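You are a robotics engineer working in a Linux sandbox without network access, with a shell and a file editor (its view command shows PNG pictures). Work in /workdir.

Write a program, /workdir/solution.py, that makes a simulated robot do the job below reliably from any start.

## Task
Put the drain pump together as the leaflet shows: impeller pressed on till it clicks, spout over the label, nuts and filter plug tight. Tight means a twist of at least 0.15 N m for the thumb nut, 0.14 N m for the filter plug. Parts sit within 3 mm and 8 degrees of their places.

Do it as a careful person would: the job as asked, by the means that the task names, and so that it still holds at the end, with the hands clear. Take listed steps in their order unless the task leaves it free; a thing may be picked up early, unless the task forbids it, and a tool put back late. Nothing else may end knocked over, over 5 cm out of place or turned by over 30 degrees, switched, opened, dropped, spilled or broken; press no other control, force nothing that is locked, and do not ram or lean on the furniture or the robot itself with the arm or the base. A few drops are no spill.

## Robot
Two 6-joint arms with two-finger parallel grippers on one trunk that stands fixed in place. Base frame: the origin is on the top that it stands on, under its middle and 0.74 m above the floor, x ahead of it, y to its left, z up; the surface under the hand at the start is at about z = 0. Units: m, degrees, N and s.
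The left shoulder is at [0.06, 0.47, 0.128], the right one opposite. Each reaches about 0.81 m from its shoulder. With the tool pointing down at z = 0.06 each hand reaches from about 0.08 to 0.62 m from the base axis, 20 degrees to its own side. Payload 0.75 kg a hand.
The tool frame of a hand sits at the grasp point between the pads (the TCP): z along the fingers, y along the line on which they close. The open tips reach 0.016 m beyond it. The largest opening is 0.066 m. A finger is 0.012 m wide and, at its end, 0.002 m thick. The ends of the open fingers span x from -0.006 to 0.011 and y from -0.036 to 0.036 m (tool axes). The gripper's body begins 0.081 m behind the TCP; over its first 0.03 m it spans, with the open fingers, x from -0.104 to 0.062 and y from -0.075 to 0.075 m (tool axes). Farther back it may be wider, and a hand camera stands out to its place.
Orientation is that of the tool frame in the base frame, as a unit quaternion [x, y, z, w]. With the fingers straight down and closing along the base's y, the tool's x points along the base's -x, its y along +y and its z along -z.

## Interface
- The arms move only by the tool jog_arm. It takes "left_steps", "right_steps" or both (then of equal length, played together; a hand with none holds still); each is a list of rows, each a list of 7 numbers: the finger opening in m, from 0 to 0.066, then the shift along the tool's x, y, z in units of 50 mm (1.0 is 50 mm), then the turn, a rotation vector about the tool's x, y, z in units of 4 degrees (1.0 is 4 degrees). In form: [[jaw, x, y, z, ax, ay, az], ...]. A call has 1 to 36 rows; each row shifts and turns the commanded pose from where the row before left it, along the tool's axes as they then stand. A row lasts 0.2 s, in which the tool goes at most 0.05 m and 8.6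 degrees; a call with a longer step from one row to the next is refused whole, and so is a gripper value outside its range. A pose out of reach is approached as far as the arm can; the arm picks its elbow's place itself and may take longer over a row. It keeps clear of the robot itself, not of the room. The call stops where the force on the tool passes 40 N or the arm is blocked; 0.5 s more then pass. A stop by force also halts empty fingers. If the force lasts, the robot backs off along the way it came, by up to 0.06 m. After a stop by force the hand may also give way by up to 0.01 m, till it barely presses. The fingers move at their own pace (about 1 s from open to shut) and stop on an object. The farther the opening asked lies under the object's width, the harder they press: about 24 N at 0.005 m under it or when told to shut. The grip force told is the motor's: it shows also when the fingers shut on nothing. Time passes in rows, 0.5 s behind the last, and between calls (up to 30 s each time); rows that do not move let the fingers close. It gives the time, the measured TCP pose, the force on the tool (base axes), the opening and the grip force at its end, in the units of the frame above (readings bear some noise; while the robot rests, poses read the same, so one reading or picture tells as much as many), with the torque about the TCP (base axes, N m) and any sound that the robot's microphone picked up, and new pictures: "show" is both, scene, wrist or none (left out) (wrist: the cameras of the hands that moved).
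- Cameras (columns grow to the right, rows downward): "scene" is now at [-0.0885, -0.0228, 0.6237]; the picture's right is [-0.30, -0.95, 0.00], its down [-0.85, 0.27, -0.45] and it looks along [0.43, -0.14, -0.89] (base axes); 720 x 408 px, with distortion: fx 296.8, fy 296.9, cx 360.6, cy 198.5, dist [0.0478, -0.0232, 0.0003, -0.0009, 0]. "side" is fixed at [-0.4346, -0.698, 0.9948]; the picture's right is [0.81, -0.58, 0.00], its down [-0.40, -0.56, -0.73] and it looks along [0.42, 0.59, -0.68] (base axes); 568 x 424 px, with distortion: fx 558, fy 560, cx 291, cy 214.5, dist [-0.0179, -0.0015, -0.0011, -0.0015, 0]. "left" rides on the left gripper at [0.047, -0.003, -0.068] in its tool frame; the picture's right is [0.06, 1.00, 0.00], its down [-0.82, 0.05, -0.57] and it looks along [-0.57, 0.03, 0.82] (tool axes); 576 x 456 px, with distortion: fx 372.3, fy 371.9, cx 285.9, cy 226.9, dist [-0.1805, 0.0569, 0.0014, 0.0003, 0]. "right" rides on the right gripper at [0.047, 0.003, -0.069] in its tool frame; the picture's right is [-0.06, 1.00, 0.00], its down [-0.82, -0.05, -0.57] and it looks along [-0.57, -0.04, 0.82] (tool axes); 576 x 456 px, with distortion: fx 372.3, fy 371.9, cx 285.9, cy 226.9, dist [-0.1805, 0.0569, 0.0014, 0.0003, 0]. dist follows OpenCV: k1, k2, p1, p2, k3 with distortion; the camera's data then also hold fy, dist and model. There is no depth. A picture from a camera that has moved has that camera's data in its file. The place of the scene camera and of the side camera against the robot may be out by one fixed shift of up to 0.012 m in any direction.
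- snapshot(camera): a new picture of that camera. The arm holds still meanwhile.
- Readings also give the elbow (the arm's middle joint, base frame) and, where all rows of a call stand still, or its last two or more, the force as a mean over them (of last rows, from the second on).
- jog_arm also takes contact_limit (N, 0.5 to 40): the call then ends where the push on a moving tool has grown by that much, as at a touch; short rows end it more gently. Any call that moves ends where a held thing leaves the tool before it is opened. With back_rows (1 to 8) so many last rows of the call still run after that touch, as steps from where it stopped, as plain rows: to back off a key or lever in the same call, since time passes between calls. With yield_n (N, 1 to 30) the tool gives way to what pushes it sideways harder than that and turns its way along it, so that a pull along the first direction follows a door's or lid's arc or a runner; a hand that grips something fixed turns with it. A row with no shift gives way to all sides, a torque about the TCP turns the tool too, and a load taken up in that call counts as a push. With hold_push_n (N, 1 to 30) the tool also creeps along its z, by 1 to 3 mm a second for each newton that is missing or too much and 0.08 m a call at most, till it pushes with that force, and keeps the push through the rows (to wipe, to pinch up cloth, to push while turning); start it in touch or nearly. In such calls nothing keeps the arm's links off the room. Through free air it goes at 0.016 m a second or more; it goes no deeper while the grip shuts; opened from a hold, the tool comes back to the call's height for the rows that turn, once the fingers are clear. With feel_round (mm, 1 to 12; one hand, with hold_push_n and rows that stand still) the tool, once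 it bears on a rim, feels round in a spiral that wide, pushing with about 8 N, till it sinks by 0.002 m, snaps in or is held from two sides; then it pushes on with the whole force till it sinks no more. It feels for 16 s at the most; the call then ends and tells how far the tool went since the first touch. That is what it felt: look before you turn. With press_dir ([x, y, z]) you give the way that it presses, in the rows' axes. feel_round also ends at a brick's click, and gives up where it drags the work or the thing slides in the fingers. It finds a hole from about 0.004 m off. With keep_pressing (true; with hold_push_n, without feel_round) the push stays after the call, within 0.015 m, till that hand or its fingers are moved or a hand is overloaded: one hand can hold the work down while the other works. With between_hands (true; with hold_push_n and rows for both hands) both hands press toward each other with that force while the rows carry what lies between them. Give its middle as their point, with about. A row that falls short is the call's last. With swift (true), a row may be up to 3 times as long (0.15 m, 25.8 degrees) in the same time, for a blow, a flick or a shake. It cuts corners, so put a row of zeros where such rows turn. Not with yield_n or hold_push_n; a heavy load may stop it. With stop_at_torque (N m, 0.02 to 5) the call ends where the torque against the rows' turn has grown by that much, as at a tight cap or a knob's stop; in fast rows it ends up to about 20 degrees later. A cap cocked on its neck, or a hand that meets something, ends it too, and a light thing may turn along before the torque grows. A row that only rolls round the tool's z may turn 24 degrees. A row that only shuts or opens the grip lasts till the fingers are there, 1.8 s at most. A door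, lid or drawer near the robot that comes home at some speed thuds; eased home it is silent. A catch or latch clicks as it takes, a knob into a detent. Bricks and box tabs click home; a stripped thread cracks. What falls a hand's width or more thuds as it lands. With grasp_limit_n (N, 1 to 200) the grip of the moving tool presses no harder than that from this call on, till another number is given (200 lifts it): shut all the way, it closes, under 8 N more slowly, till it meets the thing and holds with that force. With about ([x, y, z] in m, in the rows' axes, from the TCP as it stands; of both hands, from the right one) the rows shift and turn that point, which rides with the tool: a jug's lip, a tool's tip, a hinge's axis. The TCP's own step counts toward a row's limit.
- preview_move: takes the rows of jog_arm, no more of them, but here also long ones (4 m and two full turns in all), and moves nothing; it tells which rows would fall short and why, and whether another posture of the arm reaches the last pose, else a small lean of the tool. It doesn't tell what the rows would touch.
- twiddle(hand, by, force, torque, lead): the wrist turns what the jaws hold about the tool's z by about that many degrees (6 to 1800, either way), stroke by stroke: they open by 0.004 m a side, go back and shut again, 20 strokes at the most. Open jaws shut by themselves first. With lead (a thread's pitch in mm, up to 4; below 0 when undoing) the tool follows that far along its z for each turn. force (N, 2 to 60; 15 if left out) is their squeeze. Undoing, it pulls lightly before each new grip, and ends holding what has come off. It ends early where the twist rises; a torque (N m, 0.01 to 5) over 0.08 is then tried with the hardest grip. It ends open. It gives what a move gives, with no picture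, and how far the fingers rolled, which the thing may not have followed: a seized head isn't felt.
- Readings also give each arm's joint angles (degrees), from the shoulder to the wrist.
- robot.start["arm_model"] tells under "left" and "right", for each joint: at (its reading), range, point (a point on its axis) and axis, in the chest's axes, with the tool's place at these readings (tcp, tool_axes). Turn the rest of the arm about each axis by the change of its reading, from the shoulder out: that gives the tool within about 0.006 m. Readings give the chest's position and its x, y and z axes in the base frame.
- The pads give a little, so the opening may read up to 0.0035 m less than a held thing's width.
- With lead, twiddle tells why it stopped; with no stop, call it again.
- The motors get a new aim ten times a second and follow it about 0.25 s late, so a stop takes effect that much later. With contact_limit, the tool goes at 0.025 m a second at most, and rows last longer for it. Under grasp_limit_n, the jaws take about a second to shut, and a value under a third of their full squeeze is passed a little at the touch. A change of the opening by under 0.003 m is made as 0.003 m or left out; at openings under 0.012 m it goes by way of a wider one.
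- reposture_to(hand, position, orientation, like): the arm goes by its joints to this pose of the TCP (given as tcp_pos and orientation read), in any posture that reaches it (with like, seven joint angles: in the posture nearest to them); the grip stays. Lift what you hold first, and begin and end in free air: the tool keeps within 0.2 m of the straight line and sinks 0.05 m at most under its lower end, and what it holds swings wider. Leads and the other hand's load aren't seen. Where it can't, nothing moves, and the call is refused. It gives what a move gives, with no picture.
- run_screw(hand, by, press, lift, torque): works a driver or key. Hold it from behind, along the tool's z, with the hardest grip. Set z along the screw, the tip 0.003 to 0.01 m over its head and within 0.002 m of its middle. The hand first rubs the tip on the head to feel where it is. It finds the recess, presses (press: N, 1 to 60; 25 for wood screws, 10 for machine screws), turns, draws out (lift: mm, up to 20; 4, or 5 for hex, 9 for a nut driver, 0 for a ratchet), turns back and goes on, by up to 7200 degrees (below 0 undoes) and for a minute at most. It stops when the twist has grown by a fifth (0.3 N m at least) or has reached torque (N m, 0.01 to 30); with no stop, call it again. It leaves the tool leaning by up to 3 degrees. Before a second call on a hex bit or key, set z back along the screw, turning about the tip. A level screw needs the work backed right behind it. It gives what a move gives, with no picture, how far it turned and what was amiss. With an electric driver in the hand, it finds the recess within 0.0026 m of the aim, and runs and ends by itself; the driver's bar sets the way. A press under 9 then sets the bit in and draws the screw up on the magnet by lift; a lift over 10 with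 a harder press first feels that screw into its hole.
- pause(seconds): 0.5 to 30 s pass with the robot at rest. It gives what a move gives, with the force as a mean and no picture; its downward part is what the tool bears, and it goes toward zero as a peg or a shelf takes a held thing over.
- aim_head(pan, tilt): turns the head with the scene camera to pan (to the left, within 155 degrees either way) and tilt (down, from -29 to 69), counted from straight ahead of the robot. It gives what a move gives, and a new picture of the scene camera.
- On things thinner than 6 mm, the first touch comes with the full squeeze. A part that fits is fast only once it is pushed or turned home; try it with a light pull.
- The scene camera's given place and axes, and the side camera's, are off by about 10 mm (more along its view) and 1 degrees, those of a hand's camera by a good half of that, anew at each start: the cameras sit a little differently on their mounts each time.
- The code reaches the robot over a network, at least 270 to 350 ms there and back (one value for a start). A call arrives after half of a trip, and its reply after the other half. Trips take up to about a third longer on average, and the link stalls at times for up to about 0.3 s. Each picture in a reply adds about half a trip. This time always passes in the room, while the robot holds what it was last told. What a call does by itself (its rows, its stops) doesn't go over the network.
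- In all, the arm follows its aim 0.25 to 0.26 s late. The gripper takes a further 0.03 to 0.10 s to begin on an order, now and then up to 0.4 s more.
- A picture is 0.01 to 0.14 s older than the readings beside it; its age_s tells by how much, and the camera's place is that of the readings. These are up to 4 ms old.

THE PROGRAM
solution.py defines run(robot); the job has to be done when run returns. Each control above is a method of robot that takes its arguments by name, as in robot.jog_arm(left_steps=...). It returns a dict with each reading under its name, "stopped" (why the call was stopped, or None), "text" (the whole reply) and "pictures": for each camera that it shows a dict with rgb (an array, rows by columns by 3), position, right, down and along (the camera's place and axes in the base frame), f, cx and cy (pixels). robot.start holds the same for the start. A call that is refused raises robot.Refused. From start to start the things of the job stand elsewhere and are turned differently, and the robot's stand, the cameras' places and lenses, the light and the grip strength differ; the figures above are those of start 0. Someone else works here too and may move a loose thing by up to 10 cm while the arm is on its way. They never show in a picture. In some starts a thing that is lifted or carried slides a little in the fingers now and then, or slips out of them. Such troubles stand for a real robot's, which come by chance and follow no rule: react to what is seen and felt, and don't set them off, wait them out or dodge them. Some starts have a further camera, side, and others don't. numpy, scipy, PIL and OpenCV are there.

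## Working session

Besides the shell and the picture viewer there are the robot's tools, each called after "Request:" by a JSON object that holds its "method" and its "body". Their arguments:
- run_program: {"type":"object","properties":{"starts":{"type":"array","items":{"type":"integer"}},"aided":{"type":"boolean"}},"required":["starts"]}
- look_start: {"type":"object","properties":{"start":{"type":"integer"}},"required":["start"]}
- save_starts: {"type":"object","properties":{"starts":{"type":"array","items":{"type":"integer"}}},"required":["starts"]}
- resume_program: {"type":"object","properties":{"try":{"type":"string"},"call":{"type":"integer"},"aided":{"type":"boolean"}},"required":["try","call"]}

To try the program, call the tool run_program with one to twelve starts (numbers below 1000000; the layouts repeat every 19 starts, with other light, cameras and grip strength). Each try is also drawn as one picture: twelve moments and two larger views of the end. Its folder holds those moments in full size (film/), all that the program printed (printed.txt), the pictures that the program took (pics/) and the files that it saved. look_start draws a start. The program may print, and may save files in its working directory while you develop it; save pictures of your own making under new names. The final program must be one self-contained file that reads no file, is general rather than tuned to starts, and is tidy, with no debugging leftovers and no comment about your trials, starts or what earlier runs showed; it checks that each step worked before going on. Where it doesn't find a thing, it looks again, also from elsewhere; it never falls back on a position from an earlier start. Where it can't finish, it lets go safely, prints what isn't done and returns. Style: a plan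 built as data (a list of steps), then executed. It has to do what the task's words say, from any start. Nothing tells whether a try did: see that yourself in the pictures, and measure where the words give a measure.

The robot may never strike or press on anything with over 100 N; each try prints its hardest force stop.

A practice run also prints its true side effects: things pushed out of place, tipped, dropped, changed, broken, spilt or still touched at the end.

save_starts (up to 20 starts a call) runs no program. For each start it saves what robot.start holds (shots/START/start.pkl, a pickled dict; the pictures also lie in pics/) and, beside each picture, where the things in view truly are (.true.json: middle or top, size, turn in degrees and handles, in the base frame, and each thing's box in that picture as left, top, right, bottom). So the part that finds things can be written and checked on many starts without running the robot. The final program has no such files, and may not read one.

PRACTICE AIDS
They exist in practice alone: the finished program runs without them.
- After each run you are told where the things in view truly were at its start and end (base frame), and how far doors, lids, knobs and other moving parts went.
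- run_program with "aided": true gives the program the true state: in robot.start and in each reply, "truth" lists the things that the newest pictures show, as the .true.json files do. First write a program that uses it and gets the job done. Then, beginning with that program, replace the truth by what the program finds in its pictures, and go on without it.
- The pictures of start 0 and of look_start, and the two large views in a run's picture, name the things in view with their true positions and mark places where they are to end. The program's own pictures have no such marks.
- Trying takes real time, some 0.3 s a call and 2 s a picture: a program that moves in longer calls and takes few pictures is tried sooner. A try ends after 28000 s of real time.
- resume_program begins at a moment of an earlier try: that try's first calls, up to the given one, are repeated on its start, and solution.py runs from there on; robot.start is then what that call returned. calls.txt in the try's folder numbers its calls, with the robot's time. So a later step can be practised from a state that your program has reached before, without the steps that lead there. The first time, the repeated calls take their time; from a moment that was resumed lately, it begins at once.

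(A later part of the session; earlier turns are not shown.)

```bash
cd /workdir; head -170 runs/003_start0/printed.txt | cut -c1-210 | sed 's/left cmd//; s/None//'
```

```text
rep right cmd [ 0.2  -0.25  0.2 ] err mm [ 1.   1.2 -5.9] rot [-1.26  1.03  0.11] F [2.8, 2.8, 0.7] [-0.09, 0.07, 0.0]  [57.4, -16.7, 0.0, 114.1, 0.2, 84.3, 57.2]
t: 2.9
left_tcp_pos: [0.3438, 0.2385, 0.2504]
left_orientation: [0.0, 1.0, 0.004, -0.005]
left_contact_force: [0.5, -0.6, 0.5]
left_wrist_torque: [0.07, 0.05, -0.02]
left_grip_width: 0.066
left_gripper_force: 0.0
left_joint angles: [39.2, 1.9, 0.0, 83.5, 0.0, 95.3, 39.1]
left_elbow: [0.114, 0.426, 0.426]
right_tcp_pos: [0.201, -0.2488, 0.1941]
right_orientation: [-0.001, 1.0, -0.011, -0.009]
right_contact_force: [2.8, 2.8, 0.7]
right_wrist_torque: [-0.09, 0.07, 0.0]
right_grip_width: 0.066
right_gripper_force: 0.1
right_joint angles: [57.4, -16.7, 0.0, 114.1, 0.2, 84.3, 57.2]
right_elbow: [0.0439, -0.4951, 0.432]
chest position: [0.0002, -0.0001, 0.128]
chest axes: [[1.0, 0.0, 0.0], [0.0, 1.0, 0.0], [0.0, 0.0, 1.0]]
head pan, tilt: [-17.7, 63.3]
rep  [0.2  0.1  0.25] err mm [ 0.3  2.  -5. ] rot [0.69 0.23 0.  ] F [-1.9, 5.3, -3.3] [-0.05, -0.03, -0.02]  [69.1, 7.4, 0.0, 77.5, 0.0, 95.9, 69.0]
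{'stopped': , 'text': 'every row is in reach', 'every row is in reach': '', 'truth': [{'name': 'pump motor', 'centre': [0.19, -0.032, 0.044], 'size': [0.15, 0.11, 0.087], 'yaw': -101.0, 'tilt': 0, 'foot_top
go  [ 0.17  -0.03   0.135] err mm [ 1.2  5.2 -4.5] rot [ 1.15  0.23 -0.11] F [-1.5, 7.1, -1.7] [0.08, 0.04, -0.01]  [77.3, 32.7, 0.0, 60.8, 0.0, 87.8, 77.2]
pause  [ 0.17  -0.03   0.135] err mm [ 1.4  3.8 -5.2] rot [1.15 0.23 0.  ] F [-0.7, 5.7, -0.4] [0.14, 0.06, 0.03]  [77.3, 32.9, 0.0, 60.5, 0.0, 87.7, 77.3]
pause  [ 0.17  -0.03   0.135] err mm [ 1.4  3.8 -5.2] rot [1.15 0.23 0.  ] F [-0.9, 5.6, -1.1] [0.13, 0.03, -0.03]  [77.3, 32.9, 0.0, 60.5, 0.0, 87.7, 77.3]
go  [ 0.172 -0.03   0.135] err mm [-0.5  3.2 -6. ] rot [1.15 0.23 0.  ] F [-1.2, 6.2, -2.4] [0.05, 0.04, 0.0]  [77.3, 33.1, 0.0, 60.3, 0.0, 87.7, 77.2]
go  [ 0.174 -0.03   0.135] err mm [-2.   2.7 -5.7] rot [1.03 0.23 0.  ] F [-1.8, 7.7, -1.4] [0.0, 0.03, -0.01]  [77.3, 33.2, 0.0, 60.2, 0.0, 87.7, 77.2]
go  [ 0.176 -0.03   0.135] err mm [-2.1  2.8 -5.8] rot [1.03 0.23 0.  ] F [-2.1, 5.5, -0.3] [0.07, 0.0, 0.01]  [77.1, 33.2, 0.0, 60.1, 0.0, 87.7, 77.1]
go  [ 0.178 -0.03   0.135] err mm [-2.5  3.  -5.7] rot [1.03 0.23 0.11] F [-0.6, 5.3, 0.4] [0.01, 0.04, 0.0]  [76.9, 33.2, 0.0, 60.1, 0.0, 87.7, 76.9]
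go  [ 0.18  -0.03   0.135] err mm [-1.8  2.5 -6.1] rot [0.92 0.23 0.11] F [-2.1, 6.3, -1.2] [0.0, 0.02, 0.02]  [76.6, 33.5, 0.0, 59.8, 0.0, 87.7, 76.7]
go  [ 0.182 -0.03   0.135] err mm [-2.3  3.1 -6.4] rot [0.92 0.23 0.11] F [-1.6, 6.3, -0.9] [-0.02, 0.03, -0.01]  [76.5, 33.5, 0.0, 59.8, 0.0, 87.7, 76.5]
go  [ 0.184 -0.03   0.135] err mm [-2.5  3.  -6.7] rot [0.92 0.23 0.11] F [-2.0, 7.6, -0.8] [-0.06, 0.02, 0.0]  [76.3, 33.6, 0.0, 59.7, 0.0, 87.7, 76.3]
go  [ 0.186 -0.03   0.135] err mm [-1.9  2.5 -6.9] rot [0.92 0.23 0.11] F [-2.1, 8.6, -2.1] [-0.1, -0.01, 0.02]  [76.0, 33.7, 0.0, 59.4, 0.0, 87.7, 76.1]
go  [ 0.184 -0.03   0.135] err mm [ 0.2  2.2 -7.3] rot [0.92 0.23 0.11] F [-0.8, 7.9, -1.5] [-0.06, 0.0, 0.01]  [76.0, 33.9, 0.0, 59.3, 0.0, 87.8, 76.1]
go  [ 0.182 -0.03   0.135] err mm [ 1.   2.  -7.6] rot [0.92 0.23 0.  ] F [-0.1, 3.7, -0.8] [-0.04, 0.0, 0.01]  [76.1, 33.9, 0.0, 59.3, 0.0, 87.8, 76.1]
go  [ 0.18  -0.03   0.135] err mm [ 0.9  1.3 -7.5] rot [0.92 0.23 0.  ] F [-0.7, -1.0, 1.5] [0.12, 0.03, -0.03]  [76.4, 33.9, 0.0, 59.3, 0.0, 87.8, 76.4]
go  [ 0.178 -0.03   0.135] err mm [ 1.5  1.1 -8.2] rot [0.92 0.23 0.  ] F [0.4, -2.9, 2.0] [0.1, 0.05, -0.02]  [76.5, 33.9, 0.0, 59.4, 0.0, 87.6, 76.5]
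go  [ 0.176 -0.03   0.135] err mm [ 1.8  0.7 -8.3] rot [0.92 0.23 0.  ] F [0.8, -2.2, 2.2] [0.08, 0.04, -0.04]  [76.7, 33.9, 0.0, 59.4, 0.0, 87.6, 76.7]
go  [ 0.174 -0.03   0.135] err mm [ 1.8  0.1 -8.5] rot [0.92 0.23 0.  ] F [1.0, -1.5, 1.3] [0.06, 0.0, -0.01]  [77.0, 33.9, 0.0, 59.4, 0.0, 87.6, 76.9]
go  [ 0.172 -0.03   0.135] err mm [ 1.4 -0.3 -8.3] rot [0.92 0.23 0.  ] F [1.1, -2.9, 2.1] [0.01, 0.02, -0.02]  [77.2, 33.9, 0.0, 59.4, 0.0, 87.6, 77.1]
go  [ 0.17  -0.03   0.135] err mm [  1.1   0.4 -10.5] rot [1.38 0.23 0.  ] F [1.2, -5.0, 1.6] [0.1, 0.04, -0.03]  [77.5, 33.9, 0.0, 59.8, 0.0, 87.5, 77.4]
go  [ 0.168 -0.03   0.135] err mm [  1.1   0.5 -12.6] rot [1.38 0.34 0.  ] F [1.5, -4.7, 1.8] [0.08, 0.01, -0.03]  [77.7, 33.9, 0.0, 60.2, 0.0, 87.3, 77.6]
go  [ 0.166 -0.03   0.135] err mm [  1.7   0.1 -12.7] rot [1.38 0.34 0.  ] F [0.8, -4.6, 2.1] [0.1, 0.05, -0.02]  [77.8, 33.9, 0.0, 60.2, 0.0, 87.2, 77.8]
go  [ 0.164 -0.03   0.135] err mm [  1.2   0.4 -13.8] rot [1.49 0.34 0.  ] F [1.4, -4.9, 2.3] [0.12, 0.04, 0.0]  [78.1, 33.9, 0.0, 60.4, 0.0, 87.2, 78.1]
go  [ 0.162 -0.03   0.135] err mm [  1.7   0.7 -14.5] rot [1.72 0.34 0.  ] F [0.3, -5.9, 0.9] [0.12, 0.04, 0.03]  [78.3, 33.9, 0.0, 60.6, 0.0, 87.2, 78.3]
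go  [ 0.16  -0.03   0.135] err mm [  1.6   0.8 -15.9] rot [1.83 0.34 0.  ] F [0.3, -0.6, -1.6] [-0.04, 0.03, 0.01]  [78.5, 33.9, 0.0, 60.8, 0.0, 87.1, 78.5]
go  [ 0.158 -0.03   0.135] err mm [  1.2   0.4 -16.6] rot [1.83 0.34 0.  ] F [2.4, -6.2, 1.9] [0.08, 0.06, -0.03]  [78.8, 33.9, 0.0, 60.9, 0.0, 87.0, 78.7]
go  [ 0.156 -0.03   0.135] err mm [  1.    0.  -16.3] rot [1.83 0.34 0.  ] F [1.2, -5.1, 0.9] [0.05, 0.01, -0.02]  [79.0, 33.9, 0.0, 60.9, 0.0, 87.0, 78.9]
go  [ 0.154 -0.03   0.135] err mm [  1.9   0.7 -17.8] rot [1.95 0.46 0.  ] F [1.1, -7.1, 0.9] [0.07, 0.02, -0.04]  [79.1, 33.9, 0.0, 61.2, 0.0, 86.9, 79.0]
go  [ 0.156 -0.03   0.135] err mm [ -0.8   0.4 -18.1] rot [1.95 0.46 0.  ] F [0.8, -5.0, 0.2] [0.12, -0.01, -0.05]  [79.2, 33.9, 0.0, 61.2, 0.0, 86.9, 79.1]
go  [ 0.158 -0.03   0.135] err mm [ -2.    0.5 -17.8] rot [1.95 0.46 0.  ] F [0.1, -3.7, 0.7] [0.08, 0.03, 0.03]  [79.1, 33.9, 0.0, 61.2, 0.0, 86.9, 79.1]
go  [ 0.16  -0.03   0.135] err mm [ -2.3   0.9 -17.9] rot [1.95 0.46 0.11] F [-0.4, 0.3, -1.2] [-0.11, 0.01, 0.01]  [78.9, 33.9, 0.0, 61.2, 0.0, 86.9, 78.9]
go  [ 0.162 -0.03   0.135] err mm [ -2.    1.3 -17. ] rot [1.95 0.46 0.11] F [-0.3, 4.1, -2.0] [-0.12, 0.05, 0.03]  [78.7, 33.9, 0.0, 61.1, 0.0, 87.0, 78.7]
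go  [ 0.164 -0.03   0.135] err mm [ -2.2   1.7 -16.6] rot [1.95 0.46 0.11] F [0.4, 3.1, -2.3] [-0.17, -0.03, 0.0]  [78.5, 33.9, 0.0, 61.0, 0.0, 87.2, 78.5]
go  [ 0.166 -0.03   0.135] err mm [ -2.2   2.1 -16.3] rot [1.95 0.46 0.11] F [-1.3, 2.8, -2.2] [-0.07, -0.01, 0.02]  [78.2, 33.9, 0.0, 61.0, 0.0, 87.2, 78.3]
go  [ 0.168 -0.03   0.135] err mm [ -2.    2.7 -16.6] rot [1.95 0.46 0.11] F [-1.0, 4.2, -1.9] [-0.02, 0.03, 0.03]  [78.0, 33.9, 0.0, 61.0, 0.0, 87.1, 78.0]
go  [ 0.17  -0.03   0.135] err mm [ -1.9   1.5 -14. ] rot [1.6  0.23 0.11] F [-1.0, 5.9, -2.2] [-0.14, 0.02, 0.0]  [77.8, 33.9, 0.0, 60.5, 0.0, 87.2, 77.8]
go  [ 0.17  -0.028  0.135] err mm [ -1.3   0.2 -15.1] rot [1.72 0.23 0.11] F [1.7, -6.3, 1.8] [0.12, 0.04, 0.0]  [77.7, 33.9, 0.0, 60.7, 0.0, 87.2, 77.7]
go  [ 0.17  -0.026  0.135] err mm [ -0.9  -0.3 -18. ] rot [2.06 0.46 0.11] F [0.9, -5.9, 1.5] [0.14, 0.05, 0.03]  [77.6, 33.9, 0.0, 61.3, 0.0, 86.9, 77.6]
go  [ 0.17  -0.024  0.135] err mm [ -0.3  -0.  -22.6] rot [2.52 0.46 0.11] F [1.6, -7.9, 0.9] [0.12, 0.05, 0.02]  [77.5, 33.9, 0.0, 62.2, 0.0, 86.5, 77.5]
go  [ 0.17  -0.022  0.135] err mm [ -0.5  -0.2 -24.3] rot [2.75 0.57 0.11] F [1.7, -8.4, 1.6] [0.1, 0.07, 0.02]  [77.5, 33.7, 0.0, 62.9, 0.0, 86.2, 77.5]
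go  [ 0.17  -0.02   0.135] err mm [ -1.    0.2 -23.9] rot [2.75 0.57 0.11] F [2.1, -8.2, 0.8] [0.09, 0.07, 0.03]  [77.5, 33.1, 0.0, 63.8, 0.0, 85.9, 77.5]
go  [ 0.17  -0.018  0.135] err mm [ -1.6   0.1 -23.5] rot [2.75 0.57 0.11] F [2.0, -9.0, 1.2] [0.14, 0.04, 0.03]  [77.5, 32.6, 0.0, 64.6, 0.0, 85.6, 77.5]
go  [ 0.17  -0.016  0.135] err mm [ -1.5  -0.5 -23.6] rot [2.75 0.57 0.11] F [2.2, -8.2, 1.2] [0.11, 0.03, 0.02]  [77.4, 32.3, 0.0, 65.2, 0.0, 85.3, 77.4]
go  [ 0.17  -0.014  0.135] err mm [ -2.   -0.  -22.2] rot [2.75 0.57 0.11] F [1.7, -8.7, 0.7] [0.11, 0.05, 0.01]  [77.4, 31.6, 0.0, 66.0, 0.0, 85.1, 77.4]
go  [ 0.17  -0.016  0.135] err mm [ -1.9   2.2 -22.3] rot [2.75 0.57 0.11] F [-0.4, -2.8, -1.5] [0.04, 0.05, 0.0]  [77.4, 31.6, 0.0, 66.1, 0.0, 85.1, 77.4]
go  [ 0.17  -0.018  0.135] err mm [ -1.5   2.7 -20.4] rot [2.29 0.57 0.11] F [-0.3, 3.5, -2.9] [-0.11, -0.05, -0.01]  [77.4, 31.6, 0.0, 65.7, 0.0, 85.1, 77.4]
go  [ 0.17  -0.02   0.135] err mm [ -0.7   1.6 -14.4] rot [1.72 0.34 0.  ] F [-1.4, 5.4, -1.8] [-0.13, -0.01, 0.01]  [77.4, 31.6, 0.0, 64.4, 0.0, 85.6, 77.4]
go  [ 0.17  -0.022  0.135] err mm [ -0.4   2.4 -11.2] rot [1.38 0.34 0.  ] F [-0.8, 6.2, -1.7] [-0.12, -0.03, -0.02]  [77.4, 31.6, 0.0, 63.8, 0.0, 86.0, 77.4]
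go  [ 0.17  -0.024  0.135] err mm [-0.2  3.  -8.7] rot [1.15 0.23 0.  ] F [-1.8, 6.2, -2.1] [-0.14, 0.0, -0.03]  [77.4, 31.7, 0.0, 63.4, 0.0, 86.1, 77.4]
go  [ 0.17  -0.026  0.135] err mm [ 0.3  2.7 -6.3] rot [0.8  0.11 0.  ] F [-1.5, 7.6, -2.6] [-0.12, -0.04, -0.02]  [77.4, 31.9, 0.0, 62.4, 0.0, 86.5, 77.4]
go  [ 0.17  -0.028  0.135] err mm [ 0.4  1.9 -6.4] rot [0.8  0.11 0.  ] F [-2.0, 6.9, -2.7] [-0.08, -0.02, -0.01]  [77.5, 32.6, 0.0, 61.3, 0.0, 86.9, 77.4]
go  [ 0.17  -0.03   0.135] err mm [ 0.4  2.5 -7.4] rot [0.8  0.23 0.  ] F [-0.8, 7.4, -2.1] [-0.13, -0.05, 0.01]  [77.5, 33.0, 0.0, 60.8, 0.0, 87.1, 77.4]
go  [ 0.17  -0.032  0.135] err mm [ 0.   3.3 -6.1] rot [0.92 0.23 0.  ] F [-2.6, 7.9, -1.2] [-0.12, 0.01, -0.02]  [77.6, 33.2, 0.0, 60.2, 0.0, 87.5, 77.5]
go  [ 0.17  -0.034  0.135] err mm [-0.2  3.1 -5.6] rot [0.8  0.23 0.  ] F [-1.2, 7.8, -2.0] [-0.08, -0.03, -0.02]  [77.6, 33.7, 0.0, 59.2, 0.0, 87.9, 77.6]
go  [ 0.17  -0.036  0.135] err mm [-0.3  2.9 -6.3] rot [0.8  0.23 0.  ] F [-1.9, 8.5, -2.3] [-0.09, 0.01, -0.01]  [77.7, 34.3, 0.0, 58.3, 0.0, 88.2, 77.6]
go  [ 0.17  -0.038  0.135] err mm [ 0.   3.2 -6.4] rot [0.8  0.11 0.  ] F [-1.5, 8.8, -2.6] [-0.17, -0.02, 0.01]  [77.7, 34.8, 0.0, 57.6, 0.0, 88.5, 77.6]
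go  [ 0.17  -0.04   0.135] err mm [ 0.5  2.4 -7.1] rot [0.8  0.11 0.  ] F [-2.0, 7.7, -2.4] [-0.08, -0.02, -0.04]  [77.8, 35.5, 0.0, 56.4, 0.0, 89.0, 77.7]
go  [ 0.17  -0.042  0.135] err mm [ 0.5  3.  -6.5] rot [0.92 0.23 0.  ] F [-1.8, 8.9, -2.2] [-0.15, 0.01, -0.02]  [77.8, 35.9, 0.0, 55.6, 0.0, 89.4, 77.7]
go  [ 0.17  -0.044  0.135] err mm [ 0.   3.7 -6.6] rot [0.92 0.23 0.  ] F [-1.4, 7.1, -1.7] [-0.13, 0.01, -0.04]  [77.8, 36.2, 0.0, 55.0, 0.0, 89.6, 77.8]
go  [ 0.17  -0.046  0.135] err mm [ 0.7  3.3 -7.8] rot [0.92 0.23 0.  ] F [-1.4, 8.6, -1.4] [-0.1, -0.02, 0.01]  [77.8, 36.8, 0.0, 54.2, 0.0, 89.9, 77.8]
go  [ 0.17  -0.044  0.135] err mm [ 0.5  1.5 -8.2] rot [1.03 0.23 0.  ] F [0.5, -4.3, 2.1] [0.11, 0.01, -0.02]  [77.8, 36.9, 0.0, 54.1, 0.0, 90.0, 77.8]
go  [ 0.17  -0.042  0.135] err mm [  0.2   1.5 -13. ] rot [1.49 0.34 0.  ] F [0.7, -5.1, 0.7] [0.09, 0.03, 0.02]  [77.8, 36.9, 0.0, 55.1, 0.0, 89.6, 77.8]
go  [ 0.17  -0.04   0.135] err mm [ -0.2   0.4 -15.1] rot [1.83 0.34 0.  ] F [0.5, -5.9, 0.9] [0.11, 0.05, -0.01]  [77.8, 36.9, 0.0, 55.4, 0.0, 89.4, 77.8]
go  [ 0.17  -0.038  0.135] err mm [ -0.5   0.  -19.6] rot [2.18 0.34 0.  ] F [1.8, -7.6, 1.2] [0.11, 0.05, 0.01]  [77.8, 36.9, 0.0, 56.3, 0.0, 89.0, 77.8]
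go  [ 0.17  -0.036  0.135] err mm [ -1.    0.2 -24.3] rot [2.75 0.46 0.  ] F [1.7, -9.0, 0.5] [0.07, 0.04, 0.02]  [77.8, 36.9, 0.0, 57.3, 0.0, 88.5, 77.8]
go  [ 0.17  -0.034  0.135] err mm [ -1.3   0.7 -25.4] rot [2.86 0.57 0.  ] F [1.7, -8.8, 0.7] [0.12, 0.04, 0.01]  [77.8, 36.4, 0.0, 58.4, 0.0, 88.1, 77.8]
go  [ 0.17  -0.032  0.135] err mm [ -1.1   0.2 -23.6] rot [2.86 0.57 0.11] F [1.9, -9.6, 0.4] [0.11, 0.04, 0.01]  [77.8, 36.0, 0.0, 58.8, 0.0, 88.1, 77.8]
go  [ 0.17  -0.03   0.135] err mm [ -1.1   0.4 -23.8] rot [2.86 0.57 0.11] F [1.9, -9.6, 0.8] [0.16, 0.04, 0.01]  [77.7, 35.5, 0.0, 59.7, 0.0, 87.7, 77.8]
go  [ 0.17  -0.03   0.137] err mm [ -1.1   0.7 -24.7] rot [2.75 0.57 0.11] F [1.4, -6.2, -2.0] [-0.08, -0.04, 0.02]  [77.7, 35.3, 0.0, 59.8, 0.0, 87.7, 77.8]
go  [ 0.17  -0.03   0.139] err mm [ -1.5   1.8 -26.8] rot [2.98 0.57 0.11] F [-0.1, -0.5, -3.3] [-0.1, -0.02, 0.04]  [77.7, 35.3, 0.0, 59.8, 0.0, 88.0, 77.8]
go  [ 0.17  -0.03   0.141] err mm [ -1.6   2.1 -27.6] rot [3.21 0.57 0.11] F [-0.3, 0.9, -3.2] [-0.12, 0.02, 0.03]  [77.7, 35.3, 0.0, 59.6, 0.0, 88.3, 77.8]
go  [ 0.17  -0.03   0.143] err mm [ -1.7   1.3 -27.1] rot [2.98 0.57 0.11] F [-0.1, 1.0, -3.5] [-0.11, 0.01, 0.02]  [77.7, 35.3, 0.0, 59.1, 0.0, 88.7, 77.8]
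go  [ 0.17  -0.03   0.145] err mm [ -1.5   1.5 -28.4] rot [3.09 0.57 0.11] F [-0.4, -0.2, -2.4] [-0.12, -0.01, 0.02]  [77.7, 35.3, 0.0, 59.0, 0.0, 88.9, 77.8]
go  [ 0.17  -0.03   0.147] err mm [ -1.5   1.6 -27.6] rot [3.09 0.57 0.11] F [0.4, 1.0, -2.6] [-0.13, -0.02, 0.03]  [77.7, 35.3, 0.0, 58.5, 0.0, 89.4, 77.8]
go  [ 0.17  -0.03   0.149] err mm [ -1.4   1.  -27.3] rot [2.98 0.57 0.11] F [-1.2, 1.3, -3.6] [-0.14, 0.01, 0.04]  [77.7, 35.3, 0.0, 58.0, 0.0, 89.8, 77.8]
go  [ 0.17  -0.03   0.151] err mm [ -1.1   1.1 -27.7] rot [3.09 0.57 0.11] F [-0.5, -0.7, -2.7] [-0.1, -0.01, 0.0]  [77.7, 35.3, 0.0, 57.7, 0.0, 90.1, 77.7]
go  [ 0.17  -0.03   0.149] err mm [ -1.1   1.1 -25.6] rot [3.09 0.57 0.11] F [1.0, 0.0, -2.0] [0.01, 0.03, 0.03]  [77.7, 35.3, 0.0, 57.7, 0.0, 90.1, 77.7]
go  [ 0.17  -0.03   0.147] err mm [ -1.    0.6 -23.7] rot [2.86 0.57 0.11] F [1.4, -4.8, 0.0] [0.1, 0.02, 0.03]  [77.7, 35.3, 0.0, 57.7, 0.0, 90.0, 77.7]
go  [ 0.17  -0.03   0.145] err mm [ -1.    0.1 -23.4] rot [2.75 0.57 0.11] F [2.1, -8.6, 1.1] [0.11, 0.08, 0.01]  [77.7, 35.3, 0.0, 58.0, 0.0, 89.5, 77.7]
go  [ 0.17  -0.03   0.143] err mm [ -1.1   0.9 -23.9] rot [2.75 0.57 0.11] F [2.0, -9.5, 0.9] [0.11, 0.06, 0.02]  [77.7, 35.2, 0.0, 58.7, 0.0, 89.0, 77.7]
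go  [ 0.17  -0.03   0.141] err mm [ -1.    0.5 -22. ] rot [2.75 0.46 0.11] F [1.8, -7.6, 1.0] [0.06, 0.07, 0.06]  [77.7, 35.2, 0.0, 58.7, 0.0, 88.9, 77.7]
go  [ 0.17  -0.03   0.139] err mm [ -0.7  -0.4 -21.6] rot [2.52 0.46 0.11] F [1.8, -8.5, 1.6] [0.15, 0.02, 0.02]  [77.7, 35.2, 0.0, 58.9, 0.0, 88.4, 77.7]
go  [ 0.17  -0.03   0.137] err mm [ -0.9   0.1 -21.4] rot [2.52 0.46 0.11] F [1.7, -8.8, 1.2] [0.11, 0.04, 0.0]  [77.7, 35.2, 0.0, 59.4, 0.0, 88.0, 77.7]
go  [ 0.17  -0.03   0.135] err mm [ -1.    0.8 -22.7] rot [2.64 0.46 0.11] F [1.2, -9.0, 1.4] [0.09, 0.05, 0.0]  [77.7, 35.2, 0.0, 59.9, 0.0, 87.5, 77.7]
go  [ 0.17  -0.03   0.133] err mm [ -1.    0.8 -22.5] rot [2.64 0.46 0.11] F [1.5, -8.6, 0.6] [0.11, 0.01, -0.01]  [77.7, 35.2, 0.0, 60.3, 0.0, 87.1, 77.7]
go  [ 0.17  -0.03   0.131] err mm [ -1.    0.3 -21.9] rot [2.41 0.46 0.11] F [0.8, -9.0, 0.5] [0.09, 0.08, 0.03]  [77.7, 35.2, 0.0, 60.6, 0.0, 86.7, 77.7]
go  [ 0.17  -0.03   0.129] err mm [ -1.    0.3 -21.5] rot [2.41 0.46 0.11] F [1.7, -8.2, 1.1] [0.13, 0.0, 0.01]  [77.7, 35.2, 0.0, 60.9, 0.0, 86.4, 77.7]
go  [ 0.17  -0.03   0.127] err mm [ -0.9   0.8 -21.3] rot [2.41 0.46 0.11] F [1.7, -7.9, 0.5] [0.09, 0.08, 0.03]  [77.7, 35.2, 0.0, 61.3, 0.0, 86.0, 77.7]
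go  [ 0.17  -0.03   0.125] err mm [ -1.1   1.1 -21.8] rot [2.52 0.46 0.11] F [1.5, -8.2, 1.0] [0.12, 0.06, -0.01]  [77.7, 35.2, 0.0, 61.7, 0.0, 85.6, 77.7]
go  [ 0.17  -0.03   0.123] err mm [ -0.8   1.1 -21.1] rot [2.29 0.57 0.11] F [2.6, -7.8, 1.1] [0.13, 0.03, 0.0]  [77.7, 35.2, 0.0, 62.0, 0.0, 85.2, 77.7]
go  [ 0.17  -0.03   0.121] err mm [ -0.7   0.8 -19.6] rot [2.29 0.57 0.11] F [0.8, -7.5, 1.5] [0.12, 0.04, 0.02]  [77.7, 35.2, 0.0, 62.1, 0.0, 85.0, 77.7]
go  [ 0.17  -0.03   0.119] err mm [ -1.    0.9 -20. ] rot [2.29 0.57 0.11] F [1.6, -7.4, 1.5] [0.15, 0.1, -0.02]  [77.7, 35.2, 0.0, 62.5, 0.0, 84.6, 77.7]
go  [ 0.17  -0.03   0.121] err mm [ -1.    0.9 -22.1] rot [2.29 0.57 0.11] F [-0.1, -3.0, -1.0] [-0.08, 0.0, 0.01]  [77.7, 35.2, 0.0, 62.5, 0.0, 84.6, 77.7]
go  [ 0.17  -0.03   0.123] err mm [ -1.3   2.  -24.1] rot [2.52 0.46 0.11] F [0.0, 0.1, -2.2] [-0.13, -0.04, -0.03]  [77.7, 35.2, 0.0, 62.5, 0.0, 84.9, 77.7]
go  [ 0.17  -0.03   0.125] err mm [ -1.3   2.5 -24.7] rot [2.75 0.46 0.11] F [0.0, 1.2, -2.9] [-0.14, -0.02, 0.01]  [77.7, 35.2, 0.0, 62.3, 0.0, 85.3, 77.7]
go  [ 0.17  -0.03   0.127] err mm [ -1.3   2.4 -26.2] rot [2.75 0.57 0.11] F [0.8, 1.1, -2.4] [-0.14, 0.0, 0.02]  [77.7, 35.2, 0.0, 62.2, 0.0, 85.5, 77.7]
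go  [ 0.17  -0.03   0.129] err mm [ -1.4   2.7 -26.1] rot [2.86 0.57 0.11] F [-0.4, 0.0, -2.7] [-0.14, 0.0, 0.0]  [77.7, 35.2, 0.0, 61.8, 0.0, 86.0, 77.7]
go  [ 0.17  -0.03   0.131] err mm [ -1.1   1.9 -25.2] rot [2.75 0.57 0.11] F [-1.2, 1.8, -2.8] [-0.12, -0.01, 0.01]  [77.7, 35.2, 0.0, 61.2, 0.0, 86.4, 77.7]
go  [ 0.17  -0.03   0.133] err mm [ -1.4   2.1 -26.4] rot [2.86 0.57 0.11] F [-0.6, 1.0, -2.2] [-0.13, 0.0, -0.04]  [77.7, 35.2, 0.0, 61.1, 0.0, 86.7, 77.7]
go  [ 0.17  -0.03   0.135] err mm [ -1.3   2.2 -26.9] rot [2.98 0.57 0.11] F [-0.7, 1.1, -2.4] [-0.12, 0.02, 0.01]  [77.7, 35.2, 0.0, 60.8, 0.0, 87.1, 77.7]
go  [ 0.171  -0.0311  0.1401] err mm [  1.    2.  -24.5] rot [ 2.54  0.63 -0.24] F [0.3, 1.9, -4.0] [-0.1, -0.01, 0.0]  [77.8, 35.2, 0.0, 59.3, -1.1, 88.2, 78.4]
pause  [ 0.171  -0.0311  0.1401] err mm [  1.1   2.  -24.4] rot [ 2.54  0.51 -0.24] F [0.0, 2.7, -2.5] [-0.13, 0.02, -0.02]  [77.8, 35.2, 0.0, 59.3, -1.1, 88.2, 78.4]
go  [ 0.1804 -0.0224  0.1294] err mm [ -1.    1.1 -24.7] rot [2.87 0.45 0.05] F [1.5, -7.6, 0.6] [0.08, 0.0, 0.02]  [76.6, 32.0, 0.0, 66.9, -0.8, 81.2, 76.8]
go  [ 0.1514 -0.0318  0.125 ] err mm [  0.9   2.5 -12.1] rot [1.58 0.17 0.19] F [-1.0, 5.5, -1.2] [-0.11, 0.02, 0.0]  [79.8, 32.1, 0.0, 65.2, -0.8, 82.7, 79.4]
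go  [ 0.1733 -0.0217  0.134 ] err mm [-3.   0.8 -7.4] rot [0.71 0.07 0.11] F [-0.9, 7.6, -1.9] [-0.11, 0.0, 0.03]  [78.1, 33.3, 0.0, 60.6, -1.8, 89.2, 78.9]
go  [ 0.1772 -0.0292  0.1291] err mm [ -1.7   0.2 -16.5] rot [ 2.07  0.46 -0.2 ] F [1.3, -5.6, 1.0] [0.12, -0.04, 0.03]  [77.2, 33.2, 0.0, 63.3, -0.5, 83.6, 77.5]
go  [ 0.1619 -0.0317  0.1337] err mm [ 0.9  2.4 -6.8] rot [ 0.75 -0.2   0.09] F [-1.6, 7.4, -1.5] [-0.1, -0.04, -0.03]  [78.4, 33.9, 0.0, 59.5, -0.1, 88.5, 79.1]
pause  [ 0.1619 -0.0317  0.1337] err mm [ 0.5  2.1 -6.6] rot [0.87 0.03 0.09] F [-1.6, 8.4, -2.4] [-0.12, -0.05, -0.01]  [78.4, 34.1, 0.0, 59.0, 0.1, 88.9, 79.1]
go  [ 0.1648 -0.031   0.1413] err mm [ 1.2  2.6 -7.7] rot [ 0.56  0.47 -0.14] F [-1.0, 7.8, -2.8] [-0.1, 0.0, -0.06]  [79.0, 34.9, 0.0, 56.4, -2.5, 91.9, 81.8]
go  [ 0.1808 -0.0237  0.1371] err mm [ -0.6   0.9 -24.9] rot [2.79 0.62 0.02] F [1.9, -8.9, 1.3] [0.09, -0.05, -0.01]  [75.2, 34.4, 0.0, 61.4, 2.9, 87.1, 79.0]
go  [ 0.1844 -0.0195  0.1379] err mm [  0.5   1.2 -24. ] rot [2.64 0.74 0.39] F [3.0, -8.2, 1.5] [0.08, 0.05, 0.02]  [75.4, 31.6, 0.0, 65.9, 0.7, 83.0, 77.0]
go  [ 0.1597 -0.0268  0.1384] err mm [-0.2  2.1 -7. ] rot [0.78 0.07 0.08] F [-1.6, 8.5, -2.1] [-0.14, 0.03, -0.05]  [79.7, 32.4, 0.0, 61.1, -2.7, 88.2, 78.5]
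go  [ 0.1665 -0.0394  0.1489] err mm [-1.9  3.3 -7.3] rot [0.99 0.03 0.17] F [-1.9, 7.5, -2.0] [-0.09, -0.03, 0.04]  [78.1, 34.0, 0.0, 56.5, 0.7, 89.7, 77.7]
pause  [ 0.1665 -0.0394  0.1489] err mm [-2.   3.3 -7.2] rot [0.88 0.03 0.17] F [-2.9, 7.4, -1.8] [-0.03, -0.05, 0.05]  [78.0, 34.0, 0.0, 56.4, 0.8, 89.7, 77.7]
go  [ 0.1827 -0.0194  0.1401] err mm [ -1.2   0.3 -24.3] rot [ 2.79  0.73 -0.14] F [1.3, -7.8, 0.4] [0.1, 0.05, -0.06]  [75.6, 30.1, 0.0, 68.0, 1.2, 80.5, 76.6]
go  [ 0.178  -0.0349  0.1496] err mm [ 0.4  2.5 -6.6] rot [ 0.8   0.3  -0.15] F [-2.2, 7.8, -3.1] [-0.1, 0.01, -0.03]  [77.0, 32.0, 0.0, 59.5, -0.6, 86.5, 78.7]
go  [ 0.1704 -0.014   0.1365] err mm [  1.9   1.1 -23. ] rot [2.88 0.36 0.25] F [2.3, -8.1, 0.5] [0.12, -0.02, 0.01]  [77.2, 30.6, 0.0, 67.6, -0.6, 83.2, 75.3]
go  [ 0.1598 -0.025   0.1396] err mm [ 1.6  3.5 -6.8] rot [ 0.62  0.16 -0.16] F [-1.1, 7.9, -2.7] [-0.13, 0.0, 0.0]  [79.1, 32.9, 0.0, 60.1, -1.9, 90.0, 82.4]
go  [ 0.1677 -0.0174  0.1315] err mm [  0.1   0.7 -23.3] rot [2.84 0.24 0.1 ] F [1.2, -7.7, 0.5] [0.1, 0.02, 0.02]  [77.4, 31.4, 0.0, 67.2, 0.5, 82.9, 79.4]
pause  [ 0.1677 -0.0174  0.1315] err mm [ -0.    0.9 -23.7] rot [ 2.84  0.24 -0.02] F [2.0, -7.9, 0.0] [0.11, -0.04, -0.01]  [77.4, 31.4, 0.0, 67.4, 0.5, 82.7, 79.4]
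go  [ 0.1713 -0.0347  0.1243] err mm [-1.4  4.4 -6. ] rot [1.2  0.05 0.19] F [-1.4, 6.4, 0.2] [0.14, 0.02, -0.02]  [77.1, 31.9, 0.0, 64.5, 1.4, 82.2, 78.9]
go  [ 0.1687 -0.0386  0.142 ] err mm [ 2.   3.6 -8.6] rot [ 0.84  0.4  -0.09] F [-1.0, 7.2, -2.4] [-0.13, 0.02, 0.01]  [77.9, 32.4, 0.0, 60.7, -0.6, 85.1, 79.1]
go  [ 0.152  -0.0269  0.1303] err mm [  2.7   0.5 -10.9] rot [ 1.04  0.16 -0.06] F [0.6, -1.0, 1.1] [-0.09, -0.07, 0.0]  [79.3, 32.5, 0.0, 63.3, -0.2, 85.5, 79.6]
go  [ 0.1756 -0.0361  0.1464] err mm [-1.4  1.6 -6.9] rot [ 0.95 -0.06 -0.17] F [-3.1, 7.8, -2.3] [-0.1, -0.06, -0.02]  [76.9, 36.4, 0.0, 52.6, 1.0, 93.6, 79.0]
go  [ 0.1763 -0.0232  0.1356] err mm [ -0.4  -0.7 -23.6] rot [3.09 0.57 0.04] F [1.4, -8.4, 0.8] [0.08, 0.04, 0.05]  [76.6, 32.3, 0.0, 64.9, 0.4, 83.0, 75.1]
pause  [ 0.1763 -0.0232  0.1356] err mm [ -0.5  -0.3 -24.1] rot [3.09 0.57 0.04] F [1.9, -8.5, 0.5] [0.13, 0.02, 0.0]  [76.6, 32.2, 0.0, 65.2, 0.4, 82.9, 75.1]
go  [ 0.1586 -0.0279  0.1305] err mm [  0.9   1.  -20.6] rot [2.4  0.72 0.07] F [0.1, -3.7, -1.2] [0.04, 0.08, 0.01]  [79.2, 32.0, 0.0, 65.8, -1.4, 82.2, 80.0]
go  [ 0.1729 -0.0194  0.1349] err mm [-2.1  1.4 -6.6] rot [ 0.79 -0.27 -0.03] F [-1.7, 7.5, -2.4] [-0.1, -0.05, 0.0]  [76.4, 32.8, 0.0, 61.0, 1.9, 89.4, 78.7]
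go  [ 0.1511 -0.0202  0.1377] err mm [  0.8  -0.1 -21.5] rot [2.59 0.65 0.03] F [0.9, -7.9, 0.4] [0.08, 0.05, -0.01]  [79.0, 32.9, 0.0, 63.3, 0.9, 87.4, 79.8]
go  [ 0.1726 -0.0329  0.1198] err mm [-2.4  2.6 -6.9] rot [ 1.25  0.37 -0.42] F [-1.9, 6.7, -0.6] [0.13, 0.02, -0.02]  [78.1, 33.8, 0.0, 62.2, -1.4, 84.7, 79.9]
go  [ 0.1677 -0.0293  0.1282] err mm [ -1.8  -0.7 -19. ] rot [1.95 0.32 0.22] F [1.3, -7.2, 1.2] [0.11, 0.0, -0.04]  [78.0, 33.8, 0.0, 62.9, 0.1, 84.3, 75.2]
pause  [ 0.1677 -0.0293  0.1282] err mm [ -1.8  -0.7 -19. ] rot [1.95 0.32 0.22] F [1.0, -6.7, 1.0] [0.1, 0.0, 0.04]  [78.0, 33.8, 0.0, 62.9, 0.1, 84.3, 75.2]
go  [ 0.1724 -0.0308  0.1255] err mm [ -1.3   0.3 -24.6] rot [ 2.96  0.31 -0.48] F [2.0, -9.1, 0.7] [0.1, 0.07, 0.0]  [76.8, 32.5, 0.0, 66.7, 1.9, 79.3, 75.4]
go  [ 0.1658 -0.0319  0.1495] err mm [ 0.9  2.7 -7. ] rot [0.79 0.15 0.22] F [-1.7, 7.8, -2.3] [-0.11, 0.02, -0.02]  [77.8, 33.0, 0.0, 58.0, 0.3, 89.8, 75.1]
go  [ 0.1832 -0.0227  0.1435] err mm [-1.7 -1.2 -5.5] rot [ 0.7   0.23 -0.64] F [-0.2, 0.6, 1.3] [0.0, 0.07, -0.02]  [75.5, 32.9, 0.0, 59.0, 1.8, 89.4, 75.6]
go  [ 0.1749 -0.0312  0.1232] err mm [ 1.1  2.6 -6.3] rot [1.15 0.54 0.07] F [-1.8, 8.2, -1.2] [-0.05, 0.05, 0.02]  [78.4, 35.1, 0.0, 59.3, -3.9, 88.0, 78.2]
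go  [ 0.1684 -0.0383  0.1399] err mm [-0.4  0.9 -9. ] rot [ 1.32 -0.03 -0.34] F [-2.0, 7.5, -2.7] [-0.08, -0.05, -0.01]  [78.4, 35.1, 0.0, 56.5, -1.0, 89.1, 79.1]
pause  [ 0.1684 -0.0383  0.1399] err mm [-0.4  0.9 -8.9] rot [ 1.32 -0.03 -0.34] F [-1.2, 7.7, -0.7] [-0.08, -0.08, -0.04]  [78.4, 35.1, 0.0, 56.5, -1.0, 89.1, 79.1]
go  [ 0.1662 -0.0189  0.1378] err mm [  0.8   0.9 -24.1] rot [2.79 0.73 0.3 ] F [1.8, -7.0, -0.4] [0.08, 0.07, 0.03]  [79.0, 31.1, 0.0, 66.8, -3.3, 83.2, 77.0]
go  [ 0.1787 -0.0304  0.1327] err mm [-2.2  2.3 -7.1] rot [ 0.96  0.15 -0.18] F [-1.0, 7.2, -1.9] [-0.08, -0.04, 0.03]  [78.1, 35.9, 0.0, 56.4, -3.3, 91.3, 76.7]
go  [ 0.1662 -0.0253  0.1297] err mm [  2.3   0.6 -24.3] rot [ 2.94  0.61 -0.01] F [2.0, -8.3, 1.2] [0.11, -0.02, 0.02]  [78.8, 33.1, 0.0, 65.0, -2.9, 83.2, 80.4]
go  [ 0.1764 -0.0338  0.1363] err mm [ -2.7   3.2 -19.8] rot [ 2.24  0.19 -0.11] F [-1.1, 2.5, -1.9] [0.02, -0.02, 0.02]  [77.5, 32.9, 0.0, 63.0, -0.6, 83.5, 80.1]
go  [ 0.1711 -0.0115  0.1287] err mm [ -1.2  -0.2 -22.4] rot [ 2.39  0.53 -0.2 ] F [2.4, -8.2, -0.3] [0.0, -0.02, 0.02]  [77.4, 32.0, 0.0, 66.7, -0.5, 84.8, 78.4]
pause  [ 0.1711 -0.0115  0.1287] err mm [ -1.2   0.  -22.4] rot [ 2.39  0.53 -0.2 ] F [2.0, -8.3, 0.0] [-0.01, 0.02, -0.01]  [77.4, 31.9, 0.0, 66.8, -0.5, 84.8, 78.4]
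go  [ 0.1699 -0.0345  0.1281] err mm [ 1.   3.3 -6.6] rot [0.87 0.22 0.26] F [-1.3, 8.6, -1.7] [-0.07, 0.01, 0.02]  [78.1, 39.6, 0.0, 50.7, -1.5, 96.5, 74.1]
go  [ 0.1648 -0.0246  0.131 ] err mm [ -0.4   0.5 -23.7] rot [ 2.89  0.18 -0.54] F [1.7, -8.7, 0.5] [0.12, -0.03, -0.02]  [77.7, 36.7, 0.0, 58.5, 0.9, 90.8, 76.8]
go  [ 0.1662 -0.038   0.1294] err mm [ -1.    0.7 -24.5] rot [ 2.81  0.41 -0.38] F [1.9, -9.6, 0.4] [0.14, -0.07, 0.0]  [77.2, 35.2, 0.0, 61.3, 2.8, 83.9, 79.6]
go  [ 0.16   -0.0395  0.1209] err mm [  1.2   0.1 -24.3] rot [2.73 0.66 0.36] F [1.3, -8.8, 0.0] [0.08, 0.06, 0.0]  [80.9, 35.2, 0.0, 63.2, -5.5, 81.5, 79.6]
```

```bash
cd /workdir; cat > kin.py <<'EOF'
import numpy as np
from scipy.spatial.transform import Rotation as Rot
J6=[0,1,3,4,5,6]
def expm(v):
    a=np.linalg.norm(v)
    K=np.array([[0,-v[2],v[1]],[v[2],0,-v[0]],[-v[1],v[0],0]])
    if a<1e-9: return np.eye(3)+K
    return np.eye(3)+np.sin(a)/a*K+(1-np.cos(a))/a**2*K@K
def logm(R): return Rot.from_matrix(R).as_rotvec()
class Kin:
    def __init__(s,start,h):
        m=start['arm_model'][h]
        s.q0=np.radians(np.array(m['at'])[J6])
        s.pt=np.array(m['point'])[J6]+[0,0,0.128]
        ax=np.array(m['axis'])[J6]; s.ax=ax/np.linalg.norm(ax,axis=1)[:,None]
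        s.p0=np.array(m['tcp'])+[0,0,0.128]
        s.R0=Rot.from_matrix(np.array(m['tool_axes']).T).as_matrix()
    def fk(s,q,jac=False):
        R=np.eye(3);t=np.zeros(3);A=[];P=[]
        for i in range(6):
            A.append(R@s.ax[i]);P.append(R@s.pt[i]+t)
            Ri=expm(s.ax[i]*(q[i]-s.q0[i]))
            t=t+R@(s.pt[i]-Ri@s.pt[i]);R=R@Ri
        p=R@s.p0+t
        if not jac: return p,R@s.R0
        A=np.array(A);P=np.array(P)
        return p,R@s.R0,np.vstack([np.cross(A,p-P).T,A.T])
    def ik(s,p,R,q):
        q=np.array(q,float)
        for _ in range(30):
            p1,R1,J=s.fk(q,True)
            e=np.r_[p-p1,logm(R@R1.T)]
            if np.abs(e).max()<1e-8: break
            d=np.linalg.solve(J.T@J+1e-8*np.eye(6),J.T@e)
            q+=d*min(1,0.3/np.abs(d).max())
        return q
EOF
cat > an1.py <<'EOF'
import pickle,numpy as np,sys
from kin import *
log=pickle.load(open('runs/003_start0/log.pkl','rb'))
K=Kin(log[0][3],'left')
np.set_printoptions(precision=2,suppress=True,linewidth=200)
prev=None;rows=[]
for kind,h,cmd,r in log[1:]:
    if h!='left': continue
    q=np.radians(np.array(r['left_joint angles'])[J6])
    p,R,J=K.fk(q,True)
    pm=np.array(r['left_tcp_pos']);Rm=Rot.from_quat(r['left_orientation']).as_matrix()
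    qm=K.ik(pm,Rm,q)
    qc=K.ik(*cmd,q)
    tau=J.T@np.r_[r['left_contact_force'],r['left_wrist_torque']]
    rows.append(np.r_[np.degrees(qc),np.degrees(q),tau,(p-pm)*1000,np.degrees(qm-q)])
rows=np.array(rows)
print(rows[:,18:].mean(0),rows[:,18:].std(0))
np.save('rows.npy',rows)
import cv2
W=np.full((6*220,1600,3),255,np.uint8)
for j in range(6):
    for k,(v,col,sc) in enumerate([(rows[:,j]-rows[:,6+j],(255,0,0),50),(rows[:,12+j]*([1,1,1,5,5,5][j]),(0,0,255),50),(np.r_[0,np.diff(rows[:,6+j])].clip(-.5,.5),(0,160,0),50)]):
        pts=np.c_[np.arange(len(v))*10+20,j*220+110-v*sc].astype(np.int32)
        cv2.polylines(W,[pts],False,col,1,cv2.LINE_AA)
    for d in (-2,-1,0,1,2): cv2.line(W,(0,j*220+110-d*50),(1600,j*220+110-d*50),(200,200,200) if d else (0,0,0))
cv2.imwrite('pics/m.png',W)
EOF
python3 an1.py; python3 -c "import matplotlib; print(matplotlib.__version__)"
```

```text
[ 0.02  0.02  0.06 -0.    0.    0.01  0.01 -0.    0.01] [0.28 0.17 0.29 0.04 0.15 0.28 0.07 0.15 0.09]Traceback (most recent call last):
  File "<string>", line 1, in <module>
    import matplotlib; print(matplotlib.__version__)
    ^^^^^^^^^^^^^^^^^
ModuleNotFoundError: No module named 'matplotlib'
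```

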